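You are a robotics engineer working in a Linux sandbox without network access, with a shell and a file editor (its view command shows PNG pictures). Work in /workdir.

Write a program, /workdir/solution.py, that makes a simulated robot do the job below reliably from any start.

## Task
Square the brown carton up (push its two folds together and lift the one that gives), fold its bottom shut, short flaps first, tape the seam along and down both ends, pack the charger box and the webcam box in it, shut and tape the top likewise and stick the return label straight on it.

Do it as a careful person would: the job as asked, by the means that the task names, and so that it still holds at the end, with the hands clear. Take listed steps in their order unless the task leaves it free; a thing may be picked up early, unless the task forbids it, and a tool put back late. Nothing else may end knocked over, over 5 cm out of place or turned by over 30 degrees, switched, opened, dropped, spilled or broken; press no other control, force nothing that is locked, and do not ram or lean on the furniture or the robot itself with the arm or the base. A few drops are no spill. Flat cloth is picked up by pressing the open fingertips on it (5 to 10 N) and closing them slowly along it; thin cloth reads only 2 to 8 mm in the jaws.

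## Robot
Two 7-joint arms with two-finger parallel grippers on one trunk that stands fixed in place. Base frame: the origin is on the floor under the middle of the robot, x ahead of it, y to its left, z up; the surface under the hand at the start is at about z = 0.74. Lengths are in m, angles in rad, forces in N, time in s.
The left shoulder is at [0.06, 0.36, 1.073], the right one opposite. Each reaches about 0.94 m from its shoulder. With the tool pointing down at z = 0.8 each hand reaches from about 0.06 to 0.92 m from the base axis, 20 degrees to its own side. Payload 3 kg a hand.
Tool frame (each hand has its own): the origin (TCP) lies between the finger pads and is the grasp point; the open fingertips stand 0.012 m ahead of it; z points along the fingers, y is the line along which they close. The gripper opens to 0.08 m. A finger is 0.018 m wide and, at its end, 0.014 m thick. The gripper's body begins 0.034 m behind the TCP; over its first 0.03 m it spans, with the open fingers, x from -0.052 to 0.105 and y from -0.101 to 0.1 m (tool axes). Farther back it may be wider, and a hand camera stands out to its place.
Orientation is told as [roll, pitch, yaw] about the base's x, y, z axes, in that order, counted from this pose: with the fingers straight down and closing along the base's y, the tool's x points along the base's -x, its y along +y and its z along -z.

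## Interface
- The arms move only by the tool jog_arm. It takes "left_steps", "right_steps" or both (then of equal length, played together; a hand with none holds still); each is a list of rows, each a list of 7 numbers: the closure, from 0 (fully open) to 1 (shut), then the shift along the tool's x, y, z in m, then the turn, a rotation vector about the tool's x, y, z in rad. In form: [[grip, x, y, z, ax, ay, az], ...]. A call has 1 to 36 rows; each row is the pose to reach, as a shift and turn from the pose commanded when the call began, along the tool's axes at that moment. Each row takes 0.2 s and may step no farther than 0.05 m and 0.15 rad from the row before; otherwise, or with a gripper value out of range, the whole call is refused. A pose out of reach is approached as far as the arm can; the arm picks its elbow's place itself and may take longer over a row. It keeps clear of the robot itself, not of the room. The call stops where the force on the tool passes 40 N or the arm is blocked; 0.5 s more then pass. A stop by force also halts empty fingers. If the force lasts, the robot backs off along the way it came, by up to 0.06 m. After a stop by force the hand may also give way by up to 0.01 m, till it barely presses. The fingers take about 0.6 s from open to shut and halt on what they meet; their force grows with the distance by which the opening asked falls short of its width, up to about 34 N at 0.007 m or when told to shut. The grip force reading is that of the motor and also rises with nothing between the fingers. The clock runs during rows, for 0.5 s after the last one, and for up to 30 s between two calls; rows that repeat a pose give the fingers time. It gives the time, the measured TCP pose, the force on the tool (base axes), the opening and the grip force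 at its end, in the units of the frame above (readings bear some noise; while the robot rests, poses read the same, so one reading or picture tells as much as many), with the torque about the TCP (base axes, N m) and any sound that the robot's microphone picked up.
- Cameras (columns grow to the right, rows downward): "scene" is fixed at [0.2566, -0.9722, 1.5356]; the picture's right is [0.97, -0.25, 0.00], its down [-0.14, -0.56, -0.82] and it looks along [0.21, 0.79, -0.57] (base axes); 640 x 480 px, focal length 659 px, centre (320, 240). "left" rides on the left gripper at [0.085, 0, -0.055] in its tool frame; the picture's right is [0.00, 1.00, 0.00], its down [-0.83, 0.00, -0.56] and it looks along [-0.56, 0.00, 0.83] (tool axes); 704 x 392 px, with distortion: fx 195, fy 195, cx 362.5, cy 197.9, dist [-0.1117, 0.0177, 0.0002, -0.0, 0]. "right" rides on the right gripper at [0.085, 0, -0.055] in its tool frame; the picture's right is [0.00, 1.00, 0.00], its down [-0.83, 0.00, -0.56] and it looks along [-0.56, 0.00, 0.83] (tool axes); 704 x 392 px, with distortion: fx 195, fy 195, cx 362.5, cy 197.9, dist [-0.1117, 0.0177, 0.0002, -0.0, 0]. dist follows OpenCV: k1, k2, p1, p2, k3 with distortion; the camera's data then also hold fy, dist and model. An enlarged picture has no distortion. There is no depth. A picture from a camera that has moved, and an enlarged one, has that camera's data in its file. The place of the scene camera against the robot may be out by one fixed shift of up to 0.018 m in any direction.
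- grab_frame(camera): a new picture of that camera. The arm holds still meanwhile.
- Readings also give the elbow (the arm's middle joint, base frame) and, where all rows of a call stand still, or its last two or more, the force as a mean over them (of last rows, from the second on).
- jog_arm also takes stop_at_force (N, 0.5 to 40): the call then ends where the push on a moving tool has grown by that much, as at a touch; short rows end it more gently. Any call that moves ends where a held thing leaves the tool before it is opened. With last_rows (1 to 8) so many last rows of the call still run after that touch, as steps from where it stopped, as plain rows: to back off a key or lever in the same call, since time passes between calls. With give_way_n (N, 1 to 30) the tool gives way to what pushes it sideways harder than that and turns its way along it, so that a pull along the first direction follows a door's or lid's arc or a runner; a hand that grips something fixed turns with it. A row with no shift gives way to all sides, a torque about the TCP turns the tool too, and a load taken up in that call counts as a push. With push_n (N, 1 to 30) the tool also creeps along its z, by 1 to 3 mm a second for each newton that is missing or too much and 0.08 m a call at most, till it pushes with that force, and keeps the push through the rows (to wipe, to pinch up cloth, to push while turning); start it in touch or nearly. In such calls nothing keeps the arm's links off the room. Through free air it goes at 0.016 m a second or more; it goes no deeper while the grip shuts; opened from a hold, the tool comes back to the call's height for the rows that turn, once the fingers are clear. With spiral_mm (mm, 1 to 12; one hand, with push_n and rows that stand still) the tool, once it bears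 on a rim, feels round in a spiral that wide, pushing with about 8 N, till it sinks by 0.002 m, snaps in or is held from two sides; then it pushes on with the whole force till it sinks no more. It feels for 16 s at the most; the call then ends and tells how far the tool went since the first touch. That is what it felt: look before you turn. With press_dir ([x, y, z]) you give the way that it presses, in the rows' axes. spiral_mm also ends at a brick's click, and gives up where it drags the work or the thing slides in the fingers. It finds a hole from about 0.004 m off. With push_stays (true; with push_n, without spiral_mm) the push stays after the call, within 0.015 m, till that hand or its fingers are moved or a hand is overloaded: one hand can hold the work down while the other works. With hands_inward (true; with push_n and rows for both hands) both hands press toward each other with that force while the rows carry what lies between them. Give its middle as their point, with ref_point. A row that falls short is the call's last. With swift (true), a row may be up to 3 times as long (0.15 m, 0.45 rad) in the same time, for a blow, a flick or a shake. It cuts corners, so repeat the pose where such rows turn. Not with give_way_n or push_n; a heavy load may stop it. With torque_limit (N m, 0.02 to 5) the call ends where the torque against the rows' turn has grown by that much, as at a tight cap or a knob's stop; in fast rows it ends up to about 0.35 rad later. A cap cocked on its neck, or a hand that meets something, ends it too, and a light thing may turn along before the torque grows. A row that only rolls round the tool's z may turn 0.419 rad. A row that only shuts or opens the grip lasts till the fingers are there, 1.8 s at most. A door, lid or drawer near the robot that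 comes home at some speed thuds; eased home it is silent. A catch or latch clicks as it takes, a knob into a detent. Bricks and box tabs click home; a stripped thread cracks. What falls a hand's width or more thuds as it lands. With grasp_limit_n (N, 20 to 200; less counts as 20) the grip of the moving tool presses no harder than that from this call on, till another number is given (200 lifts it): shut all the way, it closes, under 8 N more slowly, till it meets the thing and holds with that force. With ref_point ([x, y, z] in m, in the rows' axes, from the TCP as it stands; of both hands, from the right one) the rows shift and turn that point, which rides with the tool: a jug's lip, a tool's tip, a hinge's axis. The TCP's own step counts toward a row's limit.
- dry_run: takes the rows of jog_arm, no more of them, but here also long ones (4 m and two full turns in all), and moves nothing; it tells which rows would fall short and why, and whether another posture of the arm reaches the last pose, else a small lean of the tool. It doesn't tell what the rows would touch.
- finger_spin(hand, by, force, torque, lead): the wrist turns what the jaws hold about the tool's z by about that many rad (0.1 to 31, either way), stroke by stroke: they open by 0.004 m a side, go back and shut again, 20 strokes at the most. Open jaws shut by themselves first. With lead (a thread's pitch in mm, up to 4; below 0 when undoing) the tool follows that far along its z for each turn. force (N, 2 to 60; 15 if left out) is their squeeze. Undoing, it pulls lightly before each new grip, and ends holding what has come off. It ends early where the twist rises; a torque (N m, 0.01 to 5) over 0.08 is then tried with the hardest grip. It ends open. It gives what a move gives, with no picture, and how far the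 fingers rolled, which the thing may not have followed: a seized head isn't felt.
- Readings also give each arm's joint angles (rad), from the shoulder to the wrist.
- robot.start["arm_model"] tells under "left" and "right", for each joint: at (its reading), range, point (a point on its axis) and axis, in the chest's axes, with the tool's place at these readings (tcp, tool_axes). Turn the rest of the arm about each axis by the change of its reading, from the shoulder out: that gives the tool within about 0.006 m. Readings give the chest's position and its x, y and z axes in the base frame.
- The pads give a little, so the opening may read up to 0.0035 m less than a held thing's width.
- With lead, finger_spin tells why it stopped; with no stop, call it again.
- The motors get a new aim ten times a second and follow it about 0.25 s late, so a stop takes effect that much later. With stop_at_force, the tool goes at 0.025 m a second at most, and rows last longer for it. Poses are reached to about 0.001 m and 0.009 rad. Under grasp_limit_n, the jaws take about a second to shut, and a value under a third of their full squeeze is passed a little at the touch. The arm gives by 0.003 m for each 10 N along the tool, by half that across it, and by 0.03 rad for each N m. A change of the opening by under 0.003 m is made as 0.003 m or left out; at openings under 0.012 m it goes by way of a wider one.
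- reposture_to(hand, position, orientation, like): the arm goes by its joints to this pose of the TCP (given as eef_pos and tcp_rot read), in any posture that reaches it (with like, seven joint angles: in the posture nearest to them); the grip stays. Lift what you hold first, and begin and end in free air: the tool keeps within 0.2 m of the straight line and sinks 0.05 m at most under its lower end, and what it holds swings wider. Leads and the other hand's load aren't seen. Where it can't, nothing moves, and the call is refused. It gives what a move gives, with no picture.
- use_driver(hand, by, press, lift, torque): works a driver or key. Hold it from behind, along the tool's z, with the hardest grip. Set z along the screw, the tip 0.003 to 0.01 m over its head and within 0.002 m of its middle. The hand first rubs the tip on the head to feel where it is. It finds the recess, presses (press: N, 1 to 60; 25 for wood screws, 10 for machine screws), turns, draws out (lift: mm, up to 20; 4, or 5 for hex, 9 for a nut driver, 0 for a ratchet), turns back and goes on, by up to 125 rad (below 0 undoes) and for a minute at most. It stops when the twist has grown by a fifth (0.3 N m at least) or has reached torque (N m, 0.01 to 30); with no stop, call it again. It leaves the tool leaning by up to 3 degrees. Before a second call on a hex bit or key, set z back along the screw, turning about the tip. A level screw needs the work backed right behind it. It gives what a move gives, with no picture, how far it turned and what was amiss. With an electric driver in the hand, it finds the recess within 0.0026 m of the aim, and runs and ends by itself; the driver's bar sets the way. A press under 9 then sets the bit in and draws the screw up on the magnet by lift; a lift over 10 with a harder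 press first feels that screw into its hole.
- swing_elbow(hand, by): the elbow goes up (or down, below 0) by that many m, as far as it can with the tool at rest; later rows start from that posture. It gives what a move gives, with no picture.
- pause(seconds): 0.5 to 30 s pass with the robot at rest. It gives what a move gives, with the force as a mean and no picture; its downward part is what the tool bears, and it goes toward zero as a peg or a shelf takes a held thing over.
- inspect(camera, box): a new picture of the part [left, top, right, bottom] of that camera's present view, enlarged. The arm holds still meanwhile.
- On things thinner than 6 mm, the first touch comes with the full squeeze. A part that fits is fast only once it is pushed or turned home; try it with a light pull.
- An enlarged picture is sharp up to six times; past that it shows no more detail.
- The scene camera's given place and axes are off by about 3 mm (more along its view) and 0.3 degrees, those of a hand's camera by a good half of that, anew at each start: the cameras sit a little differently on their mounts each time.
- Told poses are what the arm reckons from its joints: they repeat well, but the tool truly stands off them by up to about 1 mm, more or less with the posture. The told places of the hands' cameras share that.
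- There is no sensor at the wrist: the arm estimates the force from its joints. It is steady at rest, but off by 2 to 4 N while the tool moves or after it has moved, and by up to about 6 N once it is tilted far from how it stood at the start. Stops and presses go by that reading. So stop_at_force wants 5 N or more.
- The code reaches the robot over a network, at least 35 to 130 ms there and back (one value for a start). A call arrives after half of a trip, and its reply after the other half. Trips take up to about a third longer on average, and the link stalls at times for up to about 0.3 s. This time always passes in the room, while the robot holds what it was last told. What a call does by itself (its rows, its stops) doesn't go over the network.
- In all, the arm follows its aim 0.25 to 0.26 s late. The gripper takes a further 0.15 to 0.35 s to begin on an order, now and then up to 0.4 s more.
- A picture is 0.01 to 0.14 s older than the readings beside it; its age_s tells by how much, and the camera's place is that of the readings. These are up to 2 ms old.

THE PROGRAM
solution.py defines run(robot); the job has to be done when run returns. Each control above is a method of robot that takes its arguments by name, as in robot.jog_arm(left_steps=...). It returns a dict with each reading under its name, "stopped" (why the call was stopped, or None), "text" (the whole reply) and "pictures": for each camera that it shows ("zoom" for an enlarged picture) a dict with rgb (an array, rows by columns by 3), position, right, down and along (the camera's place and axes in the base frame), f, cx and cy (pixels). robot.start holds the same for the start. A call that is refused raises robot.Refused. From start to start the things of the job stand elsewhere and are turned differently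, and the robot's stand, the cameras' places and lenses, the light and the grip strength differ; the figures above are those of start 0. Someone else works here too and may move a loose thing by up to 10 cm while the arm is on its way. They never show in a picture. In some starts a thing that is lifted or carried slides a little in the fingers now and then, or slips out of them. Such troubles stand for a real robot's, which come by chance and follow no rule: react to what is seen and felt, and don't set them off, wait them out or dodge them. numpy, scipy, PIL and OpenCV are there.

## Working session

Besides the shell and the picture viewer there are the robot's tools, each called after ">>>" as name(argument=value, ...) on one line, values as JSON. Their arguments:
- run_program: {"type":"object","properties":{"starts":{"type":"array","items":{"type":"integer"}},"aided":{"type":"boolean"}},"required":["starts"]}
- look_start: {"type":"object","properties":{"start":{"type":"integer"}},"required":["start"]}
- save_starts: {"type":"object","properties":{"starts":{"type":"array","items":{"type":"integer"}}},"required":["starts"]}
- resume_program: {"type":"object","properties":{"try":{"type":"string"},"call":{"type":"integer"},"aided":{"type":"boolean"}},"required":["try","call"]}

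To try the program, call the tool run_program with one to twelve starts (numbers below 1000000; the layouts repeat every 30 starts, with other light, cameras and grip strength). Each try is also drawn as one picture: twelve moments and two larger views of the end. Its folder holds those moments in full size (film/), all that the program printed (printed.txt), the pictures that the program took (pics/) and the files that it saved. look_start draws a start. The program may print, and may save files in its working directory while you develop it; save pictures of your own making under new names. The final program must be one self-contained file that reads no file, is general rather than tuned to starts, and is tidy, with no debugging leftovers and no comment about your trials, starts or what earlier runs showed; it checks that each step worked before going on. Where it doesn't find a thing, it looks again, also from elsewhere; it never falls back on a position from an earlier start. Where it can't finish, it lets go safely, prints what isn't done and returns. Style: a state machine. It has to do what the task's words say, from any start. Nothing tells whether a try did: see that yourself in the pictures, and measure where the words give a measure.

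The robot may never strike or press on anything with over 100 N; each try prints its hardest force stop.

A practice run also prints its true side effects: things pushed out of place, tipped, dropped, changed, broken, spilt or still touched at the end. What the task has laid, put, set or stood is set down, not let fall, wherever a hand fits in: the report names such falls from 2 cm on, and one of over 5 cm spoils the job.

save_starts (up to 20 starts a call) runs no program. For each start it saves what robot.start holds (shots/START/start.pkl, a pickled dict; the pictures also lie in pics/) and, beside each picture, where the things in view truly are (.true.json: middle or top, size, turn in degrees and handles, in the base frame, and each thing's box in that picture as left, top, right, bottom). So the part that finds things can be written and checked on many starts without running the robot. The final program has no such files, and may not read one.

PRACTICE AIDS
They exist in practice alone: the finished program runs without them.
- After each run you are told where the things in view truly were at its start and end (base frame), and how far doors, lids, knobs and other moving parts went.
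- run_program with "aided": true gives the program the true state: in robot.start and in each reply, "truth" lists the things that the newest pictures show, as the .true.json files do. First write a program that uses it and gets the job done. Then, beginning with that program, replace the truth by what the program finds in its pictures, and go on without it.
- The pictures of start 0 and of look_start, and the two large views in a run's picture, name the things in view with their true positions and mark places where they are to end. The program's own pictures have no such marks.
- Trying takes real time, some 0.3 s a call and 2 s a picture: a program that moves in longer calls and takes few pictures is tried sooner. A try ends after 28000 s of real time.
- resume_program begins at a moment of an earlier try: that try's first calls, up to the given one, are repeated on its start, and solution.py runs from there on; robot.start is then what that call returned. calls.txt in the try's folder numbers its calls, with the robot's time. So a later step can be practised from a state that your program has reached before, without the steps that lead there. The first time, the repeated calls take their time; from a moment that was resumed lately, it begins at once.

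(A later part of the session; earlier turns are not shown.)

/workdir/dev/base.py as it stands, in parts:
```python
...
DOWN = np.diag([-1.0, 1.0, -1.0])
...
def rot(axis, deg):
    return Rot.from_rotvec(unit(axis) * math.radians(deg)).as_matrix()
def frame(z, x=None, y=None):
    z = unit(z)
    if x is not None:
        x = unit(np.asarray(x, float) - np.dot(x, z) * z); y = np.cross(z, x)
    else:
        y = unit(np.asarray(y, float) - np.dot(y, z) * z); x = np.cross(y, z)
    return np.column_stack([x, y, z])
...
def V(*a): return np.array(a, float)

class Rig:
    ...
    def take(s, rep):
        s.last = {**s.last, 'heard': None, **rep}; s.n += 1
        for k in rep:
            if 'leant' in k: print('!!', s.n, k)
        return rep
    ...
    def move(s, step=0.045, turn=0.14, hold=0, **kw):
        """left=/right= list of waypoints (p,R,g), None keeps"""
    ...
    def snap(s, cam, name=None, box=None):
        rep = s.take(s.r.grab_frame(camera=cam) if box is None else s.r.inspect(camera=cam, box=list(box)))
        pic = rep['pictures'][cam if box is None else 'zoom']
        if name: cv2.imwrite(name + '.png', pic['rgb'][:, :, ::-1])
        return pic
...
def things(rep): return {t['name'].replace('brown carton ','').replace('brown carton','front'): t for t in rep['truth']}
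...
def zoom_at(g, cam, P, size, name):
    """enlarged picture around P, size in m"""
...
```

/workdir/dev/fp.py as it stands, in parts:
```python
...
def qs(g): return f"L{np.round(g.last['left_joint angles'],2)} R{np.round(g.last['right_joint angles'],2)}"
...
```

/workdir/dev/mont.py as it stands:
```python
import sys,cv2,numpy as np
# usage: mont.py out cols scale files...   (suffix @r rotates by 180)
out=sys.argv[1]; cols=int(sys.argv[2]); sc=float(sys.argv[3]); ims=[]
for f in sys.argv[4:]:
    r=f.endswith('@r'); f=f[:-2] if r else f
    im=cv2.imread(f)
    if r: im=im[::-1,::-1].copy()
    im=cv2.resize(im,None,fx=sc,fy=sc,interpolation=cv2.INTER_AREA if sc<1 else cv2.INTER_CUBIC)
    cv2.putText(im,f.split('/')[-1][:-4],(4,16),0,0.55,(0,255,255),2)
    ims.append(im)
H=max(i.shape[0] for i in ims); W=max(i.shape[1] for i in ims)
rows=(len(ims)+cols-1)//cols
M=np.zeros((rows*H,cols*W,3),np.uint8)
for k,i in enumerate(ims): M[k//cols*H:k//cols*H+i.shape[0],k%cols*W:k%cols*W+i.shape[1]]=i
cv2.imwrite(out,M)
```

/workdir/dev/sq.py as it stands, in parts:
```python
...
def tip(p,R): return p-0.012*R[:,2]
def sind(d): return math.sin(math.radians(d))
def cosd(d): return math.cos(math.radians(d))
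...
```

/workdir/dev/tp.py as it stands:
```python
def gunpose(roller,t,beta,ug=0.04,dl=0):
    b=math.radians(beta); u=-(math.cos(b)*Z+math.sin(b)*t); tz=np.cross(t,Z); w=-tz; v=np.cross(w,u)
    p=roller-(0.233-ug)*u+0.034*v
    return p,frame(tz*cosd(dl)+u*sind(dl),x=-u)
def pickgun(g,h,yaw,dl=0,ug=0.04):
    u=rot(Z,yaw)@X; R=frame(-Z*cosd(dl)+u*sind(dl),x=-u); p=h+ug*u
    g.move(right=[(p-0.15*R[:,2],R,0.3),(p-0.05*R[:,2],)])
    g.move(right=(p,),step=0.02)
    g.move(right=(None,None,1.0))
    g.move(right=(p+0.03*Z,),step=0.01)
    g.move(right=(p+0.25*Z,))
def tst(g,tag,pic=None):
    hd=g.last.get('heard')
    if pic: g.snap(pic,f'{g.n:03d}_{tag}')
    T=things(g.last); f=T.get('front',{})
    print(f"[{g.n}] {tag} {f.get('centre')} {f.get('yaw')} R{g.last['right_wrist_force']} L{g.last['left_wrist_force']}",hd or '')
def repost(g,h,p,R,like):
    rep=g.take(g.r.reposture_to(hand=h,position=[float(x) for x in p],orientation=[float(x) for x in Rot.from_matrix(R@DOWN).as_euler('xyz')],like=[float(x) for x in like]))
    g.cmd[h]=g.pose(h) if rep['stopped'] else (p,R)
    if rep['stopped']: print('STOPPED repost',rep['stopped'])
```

>>> resume_program(try="runs/033_start16", call=323, aided=true)

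```text
start 16: the program ran to its end; ended at 584 s after 15 calls; force stops 0; side effects: none; picture: runs/034_start16/film.png
truly, at the start (base frame, m): brown carton middle [0.47, -0.055, 0.742], turned -90.0 degrees; charger box middle [0.385, 0.165, 0.758], turned -86.0 degrees; brown carton inside top [0.425, -0.055, 0.818], turned -90.0 degrees; webcam box middle [0.491, 0.202, 0.76], turned 108.0 degrees; return label middle [0.65, 0.185, 0.815], turned -90.0 degrees; carton leaflet middle [0.759, -0.13, 0.882], turned -90.0 degrees; brown carton back top flap middle [0.559, -0.205, 0.751], turned to 0.0 degrees (shut 90.0, open 0.0); brown carton front top flap middle [0.559, -0.055, 0.742], turned to 0.0 degrees (shut 90.0, open 0.0); brown carton back wall middle [0.47, -0.205, 0.751], turned to 178.0 degrees (shut 90.0, open 0.0); brown carton left top flap middle [0.555, -0.02, 0.748], turned to 0.0 degrees (shut 90.0, open 0.0); label feeder middle [0.676, 0.185, 0.777], turned -90.0 degrees; brown carton right top flap middle [0.555, -0.24, 0.744], turned to -0.0 degrees (shut 90.0, open 0.0); brown carton left wall middle [0.47, -0.02, 0.748], turned to 2.0 degrees (shut 90.0, open 0.0); brown carton right wall middle [0.47, -0.24, 0.744], turned to 2.0 degrees (shut 90.0, open 0.0); brown carton back bottom flap middle [0.381, -0.205, 0.751], turned to 0.0 degrees (shut 90.0, open 0.0); brown carton front bottom flap middle [0.381, -0.055, 0.742], turned to 0.0 degrees (shut 90.0, open 0.0)
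truly, at the end (base frame, m): brown carton middle [0.516, -0.161, 0.792], turned -120.0 degrees; return label middle [0.65, 0.185, 0.815], turned -90.0 degrees; label feeder middle [0.676, 0.185, 0.777], turned -90.0 degrees; brown carton left wall middle [0.506, -0.026, 0.793], turned to 89.6 degrees (shut 90.0, open 0.0); brown carton left top flap middle [0.487, -0.06, 0.84], turned to 90.0 degrees (shut 90.0, open 0.0); red tape gun middle [0.506, -0.426, 0.769], turned 3.0 degrees; brown carton right top flap middle [0.412, -0.187, 0.84], turned to 90.0 degrees (shut 90.0, open 0.0); brown carton right wall middle [0.393, -0.219, 0.793], turned to 89.6 degrees (shut 90.0, open 0.0); brown carton back top flap middle [0.416, -0.104, 0.844], turned to 90.3 degrees (shut 90.0, open 0.0); brown carton front top flap middle [0.483, -0.142, 0.844], turned to 89.9 degrees (shut 90.0, open 0.0); brown carton back wall middle [0.383, -0.084, 0.794], turned to 90.4 degrees (shut 90.0, open 0.0); carton leaflet middle [0.768, -0.129, 0.882], turned -91.0 degrees
truly, parts that move: brown carton back top flap turns from 90 (shut) to 0 (open) degrees: 0 at the start, 0 to 90.3 on the way, 90.3 at the end; brown carton front top flap turns from 90 (shut) to 0 (open) degrees: 0 at the start, 0 to 89.9 on the way, 89.9 at the end; brown carton back wall turns from 90 (shut) to 0 (open) degrees: 178 at the start, 90.4 to 178 on the way, 90.4 at the end; brown carton left top flap turns from 90 (shut) to 0 (open) degrees: 0 at the start, 0 to 90 on the way, 90 at the end; brown carton right top flap turns from 90 (shut) to 0 (open) degrees: -0 at the start, -0 to 90 on the way, 90 at the end; brown carton left wall turns from 90 (shut) to 0 (open) degrees: 2 at the start, 2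 to 89.6 on the way, 89.6 at the end; brown carton right wall turns from 90 (shut) to 0 (open) degrees: 2 at the start, 2 to 89.6 on the way, 89.6 at the end; brown carton back bottom flap turns from 90 (shut) to 0 (open) degrees: 0 at the start, 0 to 0 on the way, 0 at the end
L[-0.35  0.21  0.65  2.42 -2.23  0.38 -0.76] R[-0.48 -0.46  0.31  2.58  0.17  1.02 -0.29]
{'name': 'return label', 'centre': [0.65, 0.185, 0.815], 'size': [0.076, 0.114, 0.0], 'yaw': -90.0, 'tilt': 0, 'foot_top_z': [0.814, 0.816]} {'name': 'label feeder', 'centre': [0.676, 0.185, 0.777], 'size': [0.12, 0.118, 0.075], 'yaw': -90.0, 'tilt': 0, 'foot_top_z': [0.74, 0.815]}
```

```bash
cd /workdir; python dev/mont.py tmp/m.png 2 1.0 $(ls runs/034_start16/*.png | grep -v film| head -12)
```

```text
(no output)
```

View /workdir/tmp/m.png

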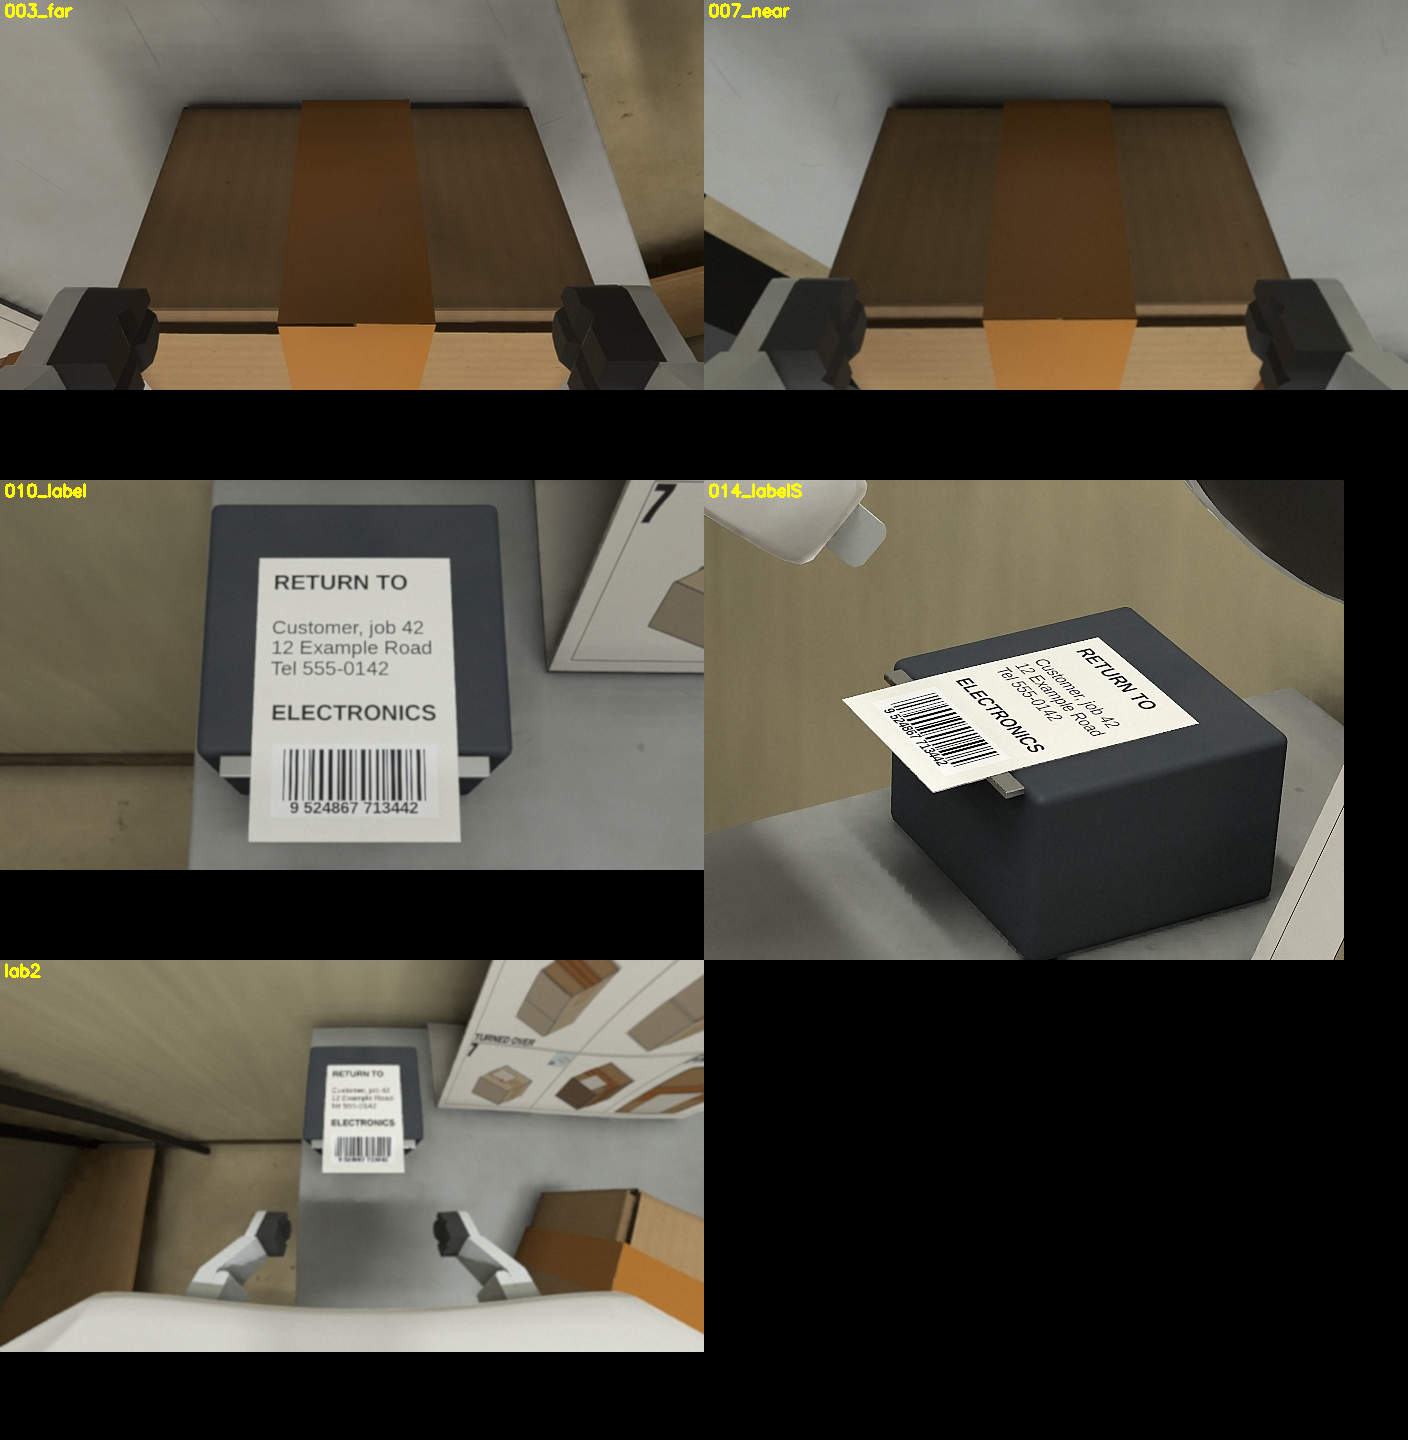

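```bash
cd /workdir; ls runs/00[1-4]_start16/ tmp | head -80; tail -1 runs/034_start16/calls.txt
```

```text
runs/003_start16/:
calls.txt
film
film.png
gun_top.png
gun_top2.png
gun_top2z.png
label.png
labelz.png
leaf_full.png
leaf_zoom.png
pics
printed.txt
solution.py

runs/004_start16/:
calls.txt
film
film.png
gun1.png
gun1z.png
gun2.png
gun2z.png
gun3.png
gun3z.png
l1.png
l2.png
l3.png
leaf_full.png
leaf_full2.png
leaf_full3.png
pics
printed.txt
solution.py

tmp:
a.png
b.png
m.png
m0.png
m12.png
m24.png
s0.png
tab.py
338 583.6 s inspect
```

```bash
cd /workdir; python dev/mont.py tmp/m.png 2 1.0 runs/004_start16/l1.png runs/004_start16/l2.png runs/004_start16/l3.png runs/004_start16/leaf_full2.png
```

```text
(no output)
```

View /workdir/tmp/m.png

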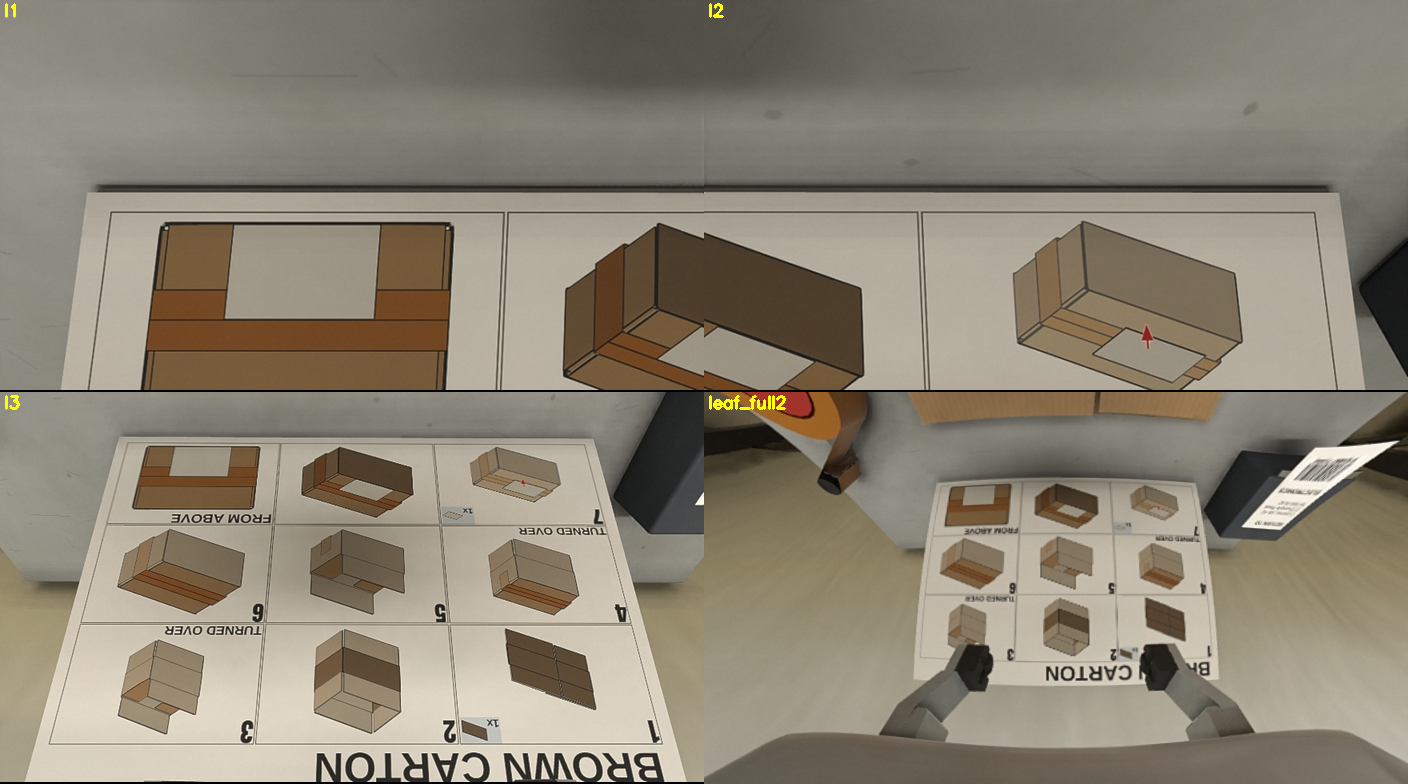

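```bash
cd /workdir; cat > dev/e12.py <<'EOF'
def lab(g,tag,pic=True):
    t=things(g.last).get('return label',{})
    if pic: zoom_at(g,'scene',g.cmd['left'][0]+V(0.03,0,0),0.25,tag)
    t=things(g.last).get('return label',{})
    print(g.n,tag,t.get('centre'),t.get('yaw'),t.get('tilt'),t.get('foot_top_z'),g.last['left_width'],g.last['left_wrist_force'],g.last.get('heard'))
def run(robot):
    g=Rig(robot); g.scene=g.snap('scene')
    g.move(right=(V(0.3,-0.5,1.0),DOWN))
    lb=V(0.65,0.185,0.815); d=X; ph=32
    z=d*cosd(ph)-Z*sind(ph); R=frame(z,x=Y)
    tp=lb-0.057*d+0.016*d; p=tip(tp,R)
    g.move(left=[(p-0.06*d+0.1*Z,R,0.6),(p-0.04*d,)]); print(qs(g)); lab(g,'pre')
    g.move(left=(p,),step=0.01); lab(g,'in'); g.snap('left','inL')
    g.move(left=(None,None,1.0),hold=3); lab(g,'shut'); g.snap('left','shutL')
    g.move(left=(p+0.01*Z-0.005*d,),step=0.004); lab(g,'up1')
    g.move(left=(p+0.03*Z-0.02*d,),step=0.004); lab(g,'up3')
    g.move(left=(p+0.08*Z-0.06*d,),step=0.008); lab(g,'up8'); g.snap('left','upL')
    g.move(left=(p+0.15*Z-0.1*d,),step=0.008); lab(g,'up15'); g.snap('left','up15L')
EOF
cat dev/base.py dev/sq.py dev/sq2.py dev/fl.py dev/tp.py dev/fp.py dev/pk.py dev/e12.py > solution.py
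```

```text
(no output)
```

>>> resume_program(try="runs/034_start16", call=338, aided=true)

```text
start 16: the program ran to its end; ended at 602 s after 20 calls; force stops 0; side effects: return label is still touched; picture: runs/035_start16/film.png
truly, at the start (base frame, m): brown carton middle [0.47, -0.055, 0.742], turned -90.0 degrees; charger box middle [0.385, 0.165, 0.758], turned -86.0 degrees; brown carton inside top [0.425, -0.055, 0.818], turned -90.0 degrees; webcam box middle [0.491, 0.202, 0.76], turned 108.0 degrees; return label middle [0.65, 0.185, 0.815], turned -90.0 degrees; carton leaflet middle [0.759, -0.13, 0.882], turned -90.0 degrees; brown carton back top flap middle [0.559, -0.205, 0.751], turned to 0.0 degrees (shut 90.0, open 0.0); brown carton front top flap middle [0.559, -0.055, 0.742], turned to 0.0 degrees (shut 90.0, open 0.0); brown carton back wall middle [0.47, -0.205, 0.751], turned to 178.0 degrees (shut 90.0, open 0.0); brown carton left top flap middle [0.555, -0.02, 0.748], turned to 0.0 degrees (shut 90.0, open 0.0); label feeder middle [0.676, 0.185, 0.777], turned -90.0 degrees; brown carton right top flap middle [0.555, -0.24, 0.744], turned to -0.0 degrees (shut 90.0, open 0.0); brown carton left wall middle [0.47, -0.02, 0.748], turned to 2.0 degrees (shut 90.0, open 0.0); brown carton right wall middle [0.47, -0.24, 0.744], turned to 2.0 degrees (shut 90.0, open 0.0); brown carton back bottom flap middle [0.381, -0.205, 0.751], turned to 0.0 degrees (shut 90.0, open 0.0); brown carton front bottom flap middle [0.381, -0.055, 0.742], turned to 0.0 degrees (shut 90.0, open 0.0)
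truly, at the end (base frame, m): brown carton middle [0.516, -0.161, 0.792], turned -120.0 degrees; return label middle [0.539, 0.185, 0.935], turned -90.0 degrees; label feeder middle [0.676, 0.185, 0.777], turned -90.0 degrees; brown carton left wall middle [0.506, -0.026, 0.793], turned to 89.6 degrees (shut 90.0, open 0.0); brown carton left top flap middle [0.487, -0.06, 0.84], turned to 90.0 degrees (shut 90.0, open 0.0); brown carton back top flap middle [0.416, -0.104, 0.844], turned to 90.3 degrees (shut 90.0, open 0.0); red tape gun middle [0.506, -0.426, 0.769], turned 3.0 degrees; brown carton back wall middle [0.383, -0.084, 0.794], turned to 90.4 degrees (shut 90.0, open 0.0); brown carton front top flap middle [0.483, -0.142, 0.844], turned to 89.9 degrees (shut 90.0, open 0.0); brown carton right wall middle [0.393, -0.219, 0.793], turned to 89.6 degrees (shut 90.0, open 0.0); brown carton right top flap middle [0.412, -0.187, 0.84], turned to 90.0 degrees (shut 90.0, open 0.0); carton leaflet middle [0.768, -0.129, 0.882], turned -91.0 degrees
truly, parts that move: brown carton back top flap turns from 90 (shut) to 0 (open) degrees: 0 at the start, 0 to 90.3 on the way, 90.3 at the end; brown carton front top flap turns from 90 (shut) to 0 (open) degrees: 0 at the start, 0 to 89.9 on the way, 89.9 at the end; brown carton back wall turns from 90 (shut) to 0 (open) degrees: 178 at the start, 90.4 to 178 on the way, 90.4 at the end; brown carton left top flap turns from 90 (shut) to 0 (open) degrees: 0 at the start, 0 to 90 on the way, 90 at the end; brown carton right top flap turns from 90 (shut) to 0 (open) degrees: -0 at the start, -0 to 90 on the way, 90 at the end; brown carton left wall turns from 90 (shut) to 0 (open) degrees: 2 at the start, 2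 to 89.6 on the way, 89.6 at the end; brown carton right wall turns from 90 (shut) to 0 (open) degrees: 2 at the start, 2 to 89.6 on the way, 89.6 at the end; brown carton back bottom flap turns from 90 (shut) to 0 (open) degrees: 0 at the start, 0 to 0 on the way, 0 at the end
L[-0.4   0.5   0.74  2.47 -2.61  0.87  1.06] R[-0.6  -0.83  0.08  2.97  0.08  1.   -0.58]
4 pre [0.65, 0.185, 0.815] -90.0 0 [0.814, 0.816] 0.0321 [0.4, 2.5, 0.5] None
6 in [0.65, 0.185, 0.815] -90.0 0 [0.814, 0.816] 0.0321 [1.6, 0.3, -0.9] None
9 shut [0.652, 0.185, 0.823] -90.0 0 [0.815, 0.832] 0.0013 [2.1, 1.8, 21.2] None
12 up1 [0.642, 0.185, 0.834] -90.0 31 [0.815, 0.853] 0.0003 [5.2, -0.9, 2.0] None
14 up3 [0.629, 0.186, 0.834] -90.0 19 [0.815, 0.853] 0.0003 [2.1, 2.3, -1.4] None
16 up8 [0.578, 0.186, 0.865] -90.0 44 [0.828, 0.903] 0.0003 [1.3, 0.7, -0.1] None
19 up15 [0.539, 0.185, 0.935] -90.0 44 [0.898, 0.973] 0.0003 [1.6, 0.8, -0.3] None
```

```bash
cd /workdir; python dev/mont.py tmp/m.png 3 0.8 $(ls runs/035_start16/*.png | grep -v film| head -12)
```

```text
(no output)
```

View /workdir/tmp/m.png

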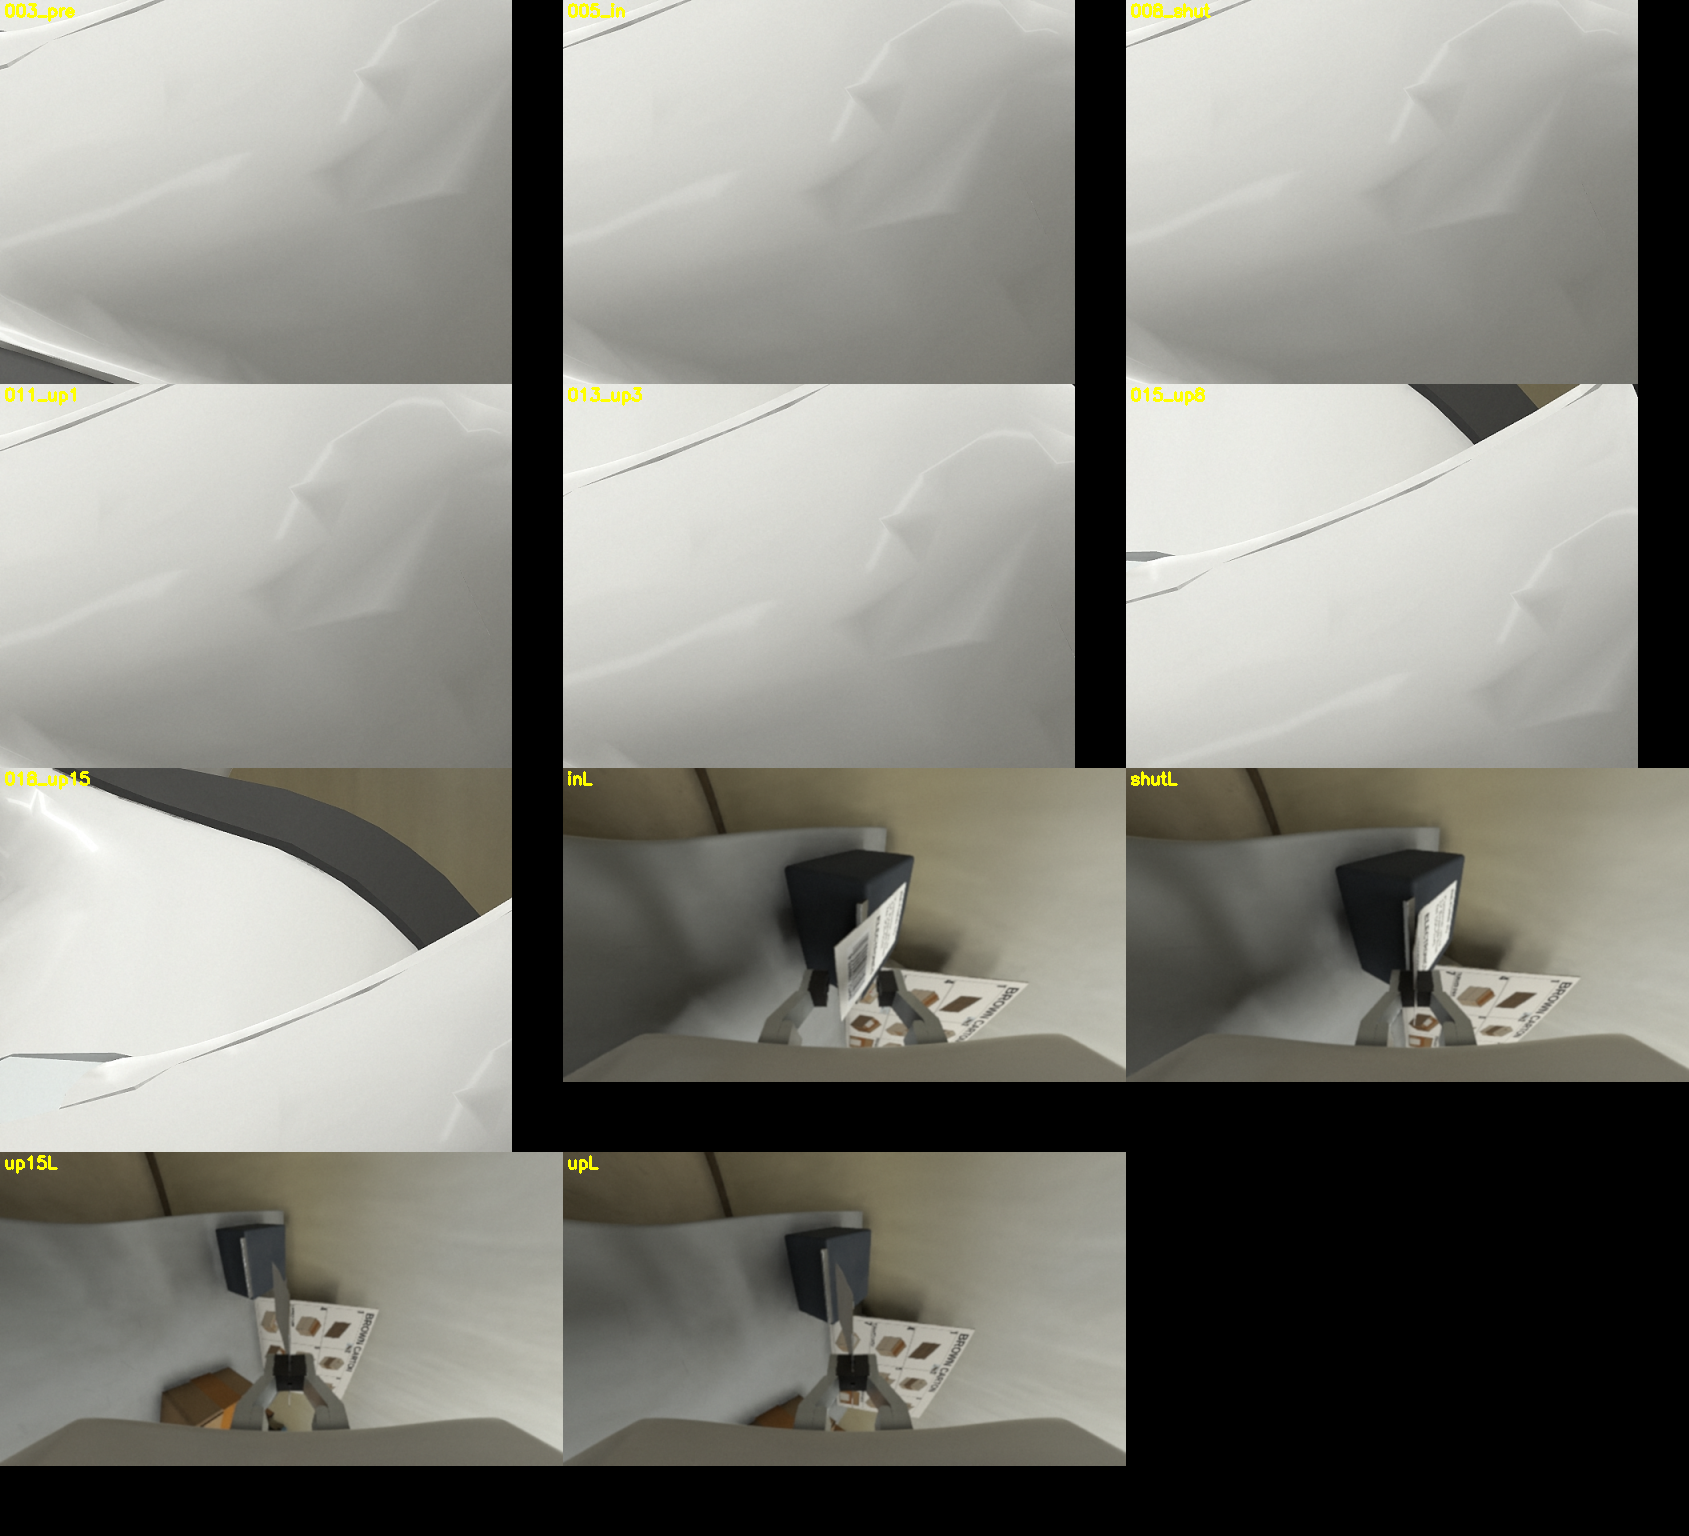

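```bash
cd /workdir; tail -1 runs/035_start16/calls.txt; cat > dev/e13.py <<'EOF'
def lab(g,tag,pic=True):
    if pic: g.snap('right',f'{g.n:03d}_{tag}')
    t=things(g.last).get('return label',{})
    print(g.n,tag,t.get('centre'),t.get('yaw'),t.get('tilt'),t.get('foot_top_z'),g.last['left_width'],g.last['left_wrist_force'],g.last['right_wrist_force'],g.last.get('heard'))
def run(robot):
    g=Rig(robot); g.grip['left']=1.0
    c=V(0.4495,-0.1235,0.849); a=V(0.5,0.866,0); f=np.cross(a,Z); m=c+0.035*f; print(m)
    RR=frame(-Z*cosd(20)+a*sind(20),x=-a)
    g.move(right=(m-0.16*a+0.08*Z,RR,0.5))
    # turn the label hand round
    p,R=g.cmd['left']; ph=45
    R1=rot(Z,-120)@rot(Y,13)@R; print(R1[:,2],R1[:,0])
    tipat=lambda s,z:(tip(m+s*a+z*Z,R1),R1)
    g.move(left=[(V(0.5,0.15,1.02),rot(Z,-60)@rot(Y,13)@R),tipat(0.01,0.13)]); print(qs(g)); lab(g,'above')
    for ang in (58,52,45,35,25,15,10):
        g.move(left=tipat(-0.057+0.097*cosd(ang),0.097*sind(ang)),step=0.006); lab(g,f'a{ang}',ang in (52,35,10))
    g.move(left=(None,None,0.8),hold=3); lab(g,'open')
    p,R=g.cmd['left']
    g.move(left=(p+0.015*a+0.003*Z,),step=0.004); lab(g,'back1')
    g.move(left=(p+0.04*a+0.02*Z,),step=0.004); lab(g,'back2')
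    g.move(left=(p+0.1*a+0.1*Z,)); lab(g,'back3')
EOF
cat dev/base.py dev/sq.py dev/sq2.py dev/fl.py dev/tp.py dev/fp.py dev/pk.py dev/e13.py > solution.py
```

```text
358 602.3 s grab_frame
```

>>> resume_program(try="runs/035_start16", call=358, aided=true)

```text
start 16: the program ran to its end; ended at 625 s after 21 calls; force stops 0; side effects: return label is still touched; picture: runs/036_start16/film.png
truly, at the start (base frame, m): brown carton middle [0.47, -0.055, 0.742], turned -90.0 degrees; charger box middle [0.385, 0.165, 0.758], turned -86.0 degrees; brown carton inside top [0.425, -0.055, 0.818], turned -90.0 degrees; webcam box middle [0.491, 0.202, 0.76], turned 108.0 degrees; return label middle [0.65, 0.185, 0.815], turned -90.0 degrees; carton leaflet middle [0.759, -0.13, 0.882], turned -90.0 degrees; brown carton back top flap middle [0.559, -0.205, 0.751], turned to 0.0 degrees (shut 90.0, open 0.0); brown carton front top flap middle [0.559, -0.055, 0.742], turned to 0.0 degrees (shut 90.0, open 0.0); brown carton back wall middle [0.47, -0.205, 0.751], turned to 178.0 degrees (shut 90.0, open 0.0); brown carton left top flap middle [0.555, -0.02, 0.748], turned to 0.0 degrees (shut 90.0, open 0.0); label feeder middle [0.676, 0.185, 0.777], turned -90.0 degrees; brown carton right top flap middle [0.555, -0.24, 0.744], turned to -0.0 degrees (shut 90.0, open 0.0); brown carton left wall middle [0.47, -0.02, 0.748], turned to 2.0 degrees (shut 90.0, open 0.0); brown carton right wall middle [0.47, -0.24, 0.744], turned to 2.0 degrees (shut 90.0, open 0.0); brown carton back bottom flap middle [0.381, -0.205, 0.751], turned to 0.0 degrees (shut 90.0, open 0.0); brown carton front bottom flap middle [0.381, -0.055, 0.742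], turned to 0.0 degrees (shut 90.0, open 0.0)
truly, at the end (base frame, m): brown carton middle [0.516, -0.161, 0.792], turned -120.0 degrees; return label middle [0.49, 0.004, 0.922], turned 162.0 degrees; brown carton right top flap middle [0.412, -0.187, 0.84], turned to 90.0 degrees (shut 90.0, open 0.0); brown carton right wall middle [0.393, -0.219, 0.793], turned to 89.6 degrees (shut 90.0, open 0.0); brown carton left top flap middle [0.487, -0.06, 0.84], turned to 90.0 degrees (shut 90.0, open 0.0); brown carton front top flap middle [0.483, -0.142, 0.844], turned to 89.9 degrees (shut 90.0, open 0.0); brown carton left wall middle [0.506, -0.026, 0.793], turned to 89.6 degrees (shut 90.0, open 0.0); brown carton back top flap middle [0.416, -0.104, 0.844], turned to 90.3 degrees (shut 90.0, open 0.0); brown carton back wall middle [0.383, -0.084, 0.794], turned to 90.4 degrees (shut 90.0, open 0.0); red tape gun middle [0.506, -0.426, 0.769], turned 3.0 degrees; label feeder middle [0.676, 0.185, 0.777], turned -90.0 degrees; carton leaflet middle [0.768, -0.129, 0.882], turned -91.0 degrees
truly, parts that move: brown carton back top flap turns from 90 (shut) to 0 (open) degrees: 0 at the start, 0 to 90.3 on the way, 90.3 at the end; brown carton front top flap turns from 90 (shut) to 0 (open) degrees: 0 at the start, 0 to 89.9 on the way, 89.9 at the end; brown carton back wall turns from 90 (shut) to 0 (open) degrees: 178 at the start, 90.4 to 178 on the way, 90.4 at the end; brown carton left top flap turns from 90 (shut) to 0 (open) degrees: 0 at the start, 0 to 90 on the way, 90 at the end; brown carton right top flap turns from 90 (shut) to 0 (open) degrees: -0 at the start, -0 to 90 on the way, 90 at the end; brown carton left wall turns from 90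 (shut) to 0 (open) degrees: 2 at the start, 2 to 89.6 on the way, 89.6 at the end; brown carton right wall turns from 90 (shut) to 0 (open) degrees: 2 at the start, 2 to 89.6 on the way, 89.6 at the end; brown carton back bottom flap turns from 90 (shut) to 0 (open) degrees: 0 at the start, 0 to 0 on the way, 0 at the end
[ 0.47981 -0.141    0.849  ]
[-0.35589621 -0.61078329 -0.70730591] [ 0.86647771 -0.49919154 -0.00491765]
L[ 2.62 -0.63 -2.07  1.88 -2.84 -0.57  0.2 ] R[-0.25 -0.45  0.53  2.94  0.99  0.57 -1.64]
3 above [0.497, 0.004, 0.962] -175.0 55 [0.917, 1.007] 0.0003 [-0.8, 0.2, -0.3] [-1.4, 1.7, -1.0] None
4 a58 [0.494, -0.009, 0.957] -177.0 55 [0.912, 1.002] 0.0003 [1.3, 1.6, 0.0] [-0.6, 1.0, -0.7] None
6 a52 [0.491, -0.021, 0.951] -178.0 55 [0.905, 0.996] 0.0003 [0.1, 0.0, 0.1] [-0.2, 1.3, -0.4] None
7 a45 [0.489, -0.027, 0.947] -179.0 55 [0.902, 0.993] 0.0003 [0.7, -0.5, -2.0] [0.1, 0.8, -0.9] None
9 a35 [0.488, -0.032, 0.943] 180.0 54 [0.898, 0.989] 0.0003 [0.7, 0.0, -0.7] [0.0, 0.8, -0.9] None
10 a25 [0.487, -0.037, 0.939] 179.0 55 [0.893, 0.985] 0.0003 [0.0, 2.1, 1.8] [0.0, 1.4, -0.5] None
11 a15 [0.486, -0.042, 0.933] 178.0 54 [0.887, 0.979] 0.0003 [0.2, -0.3, 0.1] [0.0, 1.2, -0.7] None
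13 a10 [0.486, -0.045, 0.928] 177.0 54 [0.882, 0.974] 0.0003 [0.6, 1.6, 0.4] [0.1, 1.4, -0.9] None
15 open [0.471, -0.02, 0.914] 124.0 78 [0.852, 0.977] 0.0163 [0.5, 0.2, 1.9] [0.1, 1.4, -0.8] None
17 back1 [0.489, 0.005, 0.916] 173.0 102 [0.856, 0.976] 0.0163 [-0.6, 1.8, 0.1] [0.4, 1.7, 0.1] None
19 back2 [0.485, 0.009, 0.917] -180.0 107 [0.857, 0.978] 0.0163 [-0.5, 1.6, 0.0] [0.4, 1.8, 0.1] None
21 back3 [0.489, 0.002, 0.922] 161.0 90 [0.86, 0.984] 0.0163 [-0.6, 1.2, -0.1] [0.7, 1.6, 0.5] None
```

```bash
cd /workdir; python dev/mont.py tmp/m.png 3 0.8 $(ls runs/036_start16/*.png | grep -v film| head -12 | sed 's/$/@r/')
```

```text
(no output)
```

View /workdir/tmp/m.png

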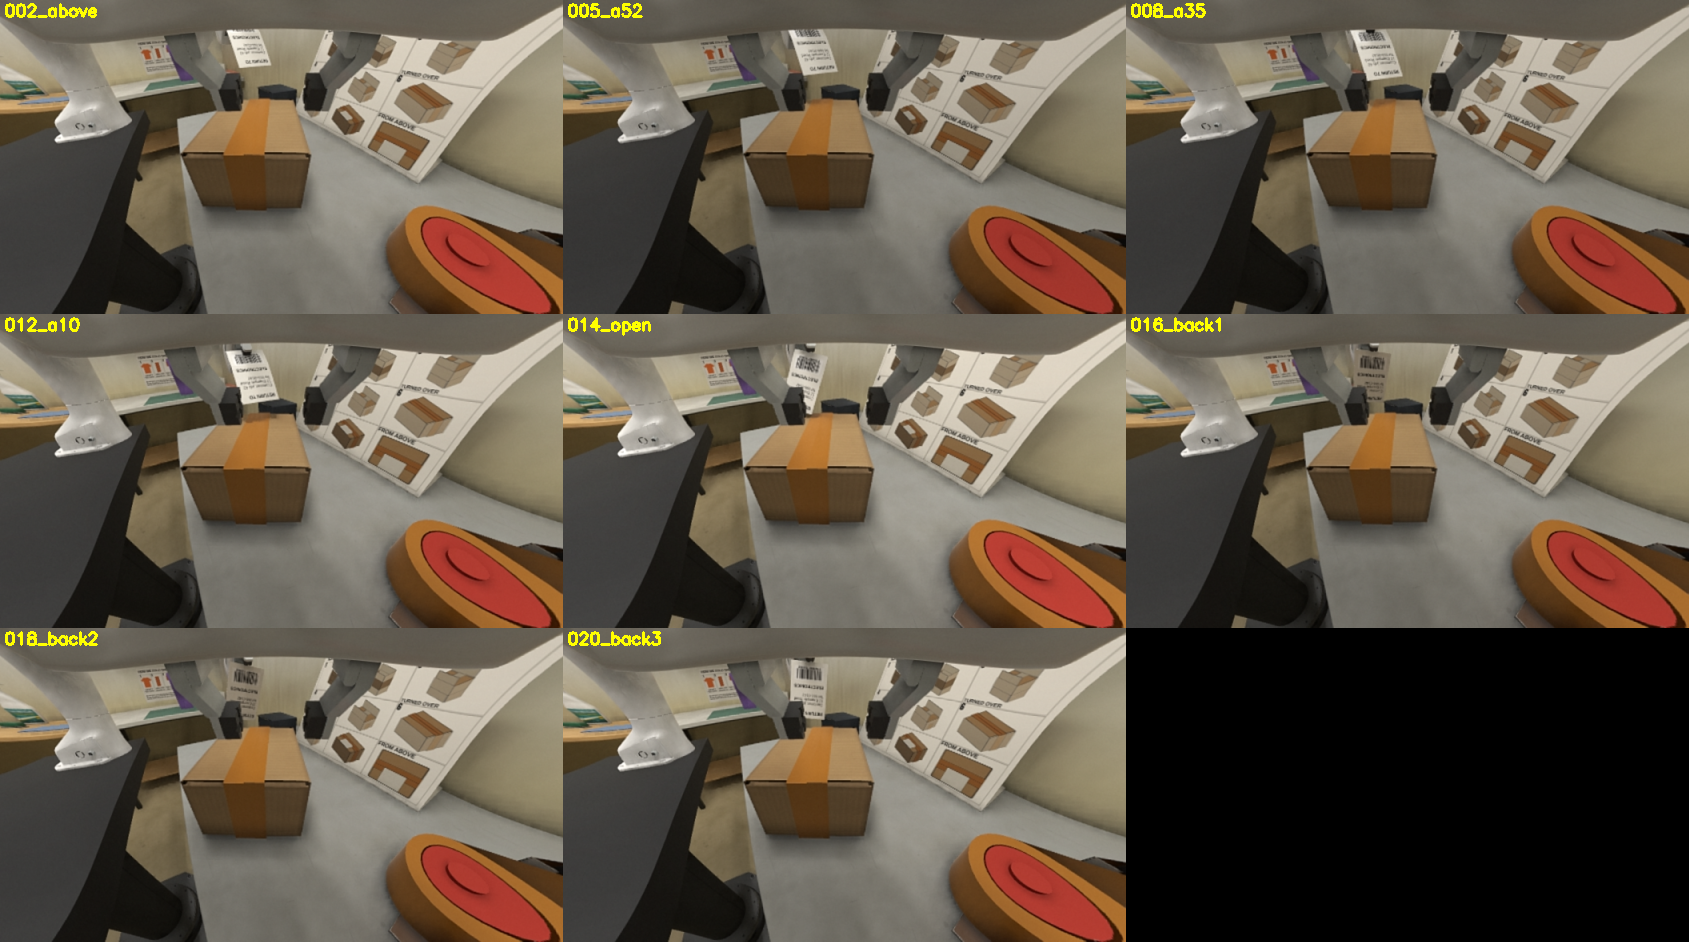

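```bash
cd /workdir
cat > dev/e14.py <<'EOF'
import json
def run(robot):
    g=Rig(robot); log=[]
    def rec(tag):
        log.append(dict(tag=tag,t=g.last['clock'],**{h:dict(q=list(g.last[h+'_joint angles']),p=g.cmd[h][0].tolist(),R=g.cmd[h][1].tolist(),pm=list(g.last[h+'_eef_pos'])) for h in ('left','right')}))
    def go(tag,**kw): g.move(**kw); rec(tag)
    rec('start')
    go('a',left=(V(0.45,0.25,1.1),DOWN),right=(V(0.45,-0.45,1.1),DOWN))
    for k in range(2): go('still',left=(None,),right=(None,),hold=15)
    g.take(robot.swing_elbow(hand='left',by=-0.06)); rec('swing')
    for k in range(2): go('still',left=(None,),right=(None,),hold=15)
    for k in range(2):
        go('x+',left=(V(0.55,0.25,1.1),),right=(V(0.55,-0.45,1.1),)); go('x-',left=(V(0.45,0.25,1.1),),right=(V(0.45,-0.45,1.1),))
    for y in (0.1,-0.05,0.1,0.25): go('y',left=(V(0.45,y,1.1),))
    for yw in (-45,-90,-135,-90,-45,0,45,90,45,0): go('yaw',left=(None,rot(Z,yw)@DOWN),right=(None,rot(Z,-yw)@DOWN))
    for t in (20,40,60,40,20,0,-20,-40,-20,0): go('roll',left=(None,rot(X,-t)@DOWN),right=(None,rot(X,t*0.5)@DOWN))
    for t in (20,40,60,40,20,0,-20,-40,-20,0): go('pitch',left=(None,rot(Y,-t)@DOWN),right=(None,rot(Y,-t)@DOWN))
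    for p in ((0.33,-0.45,1.0),(0.3,-0.3,1.0),(0.3,-0.15,1.0),(0.45,-0.15,1.0),(0.55,-0.3,1.1),(0.45,-0.45,1.1)): go('loop',right=(V(*p),))
    print(robot.dry_run(left_steps=[[0,0,0,-0.05,0,0,0],[0,-0.8,0,0,0,0,0]]))
    json.dump(log,open('log.json','w'))
EOF
cat dev/base.py dev/e14.py > solution.py
```

```text
(no output)
```

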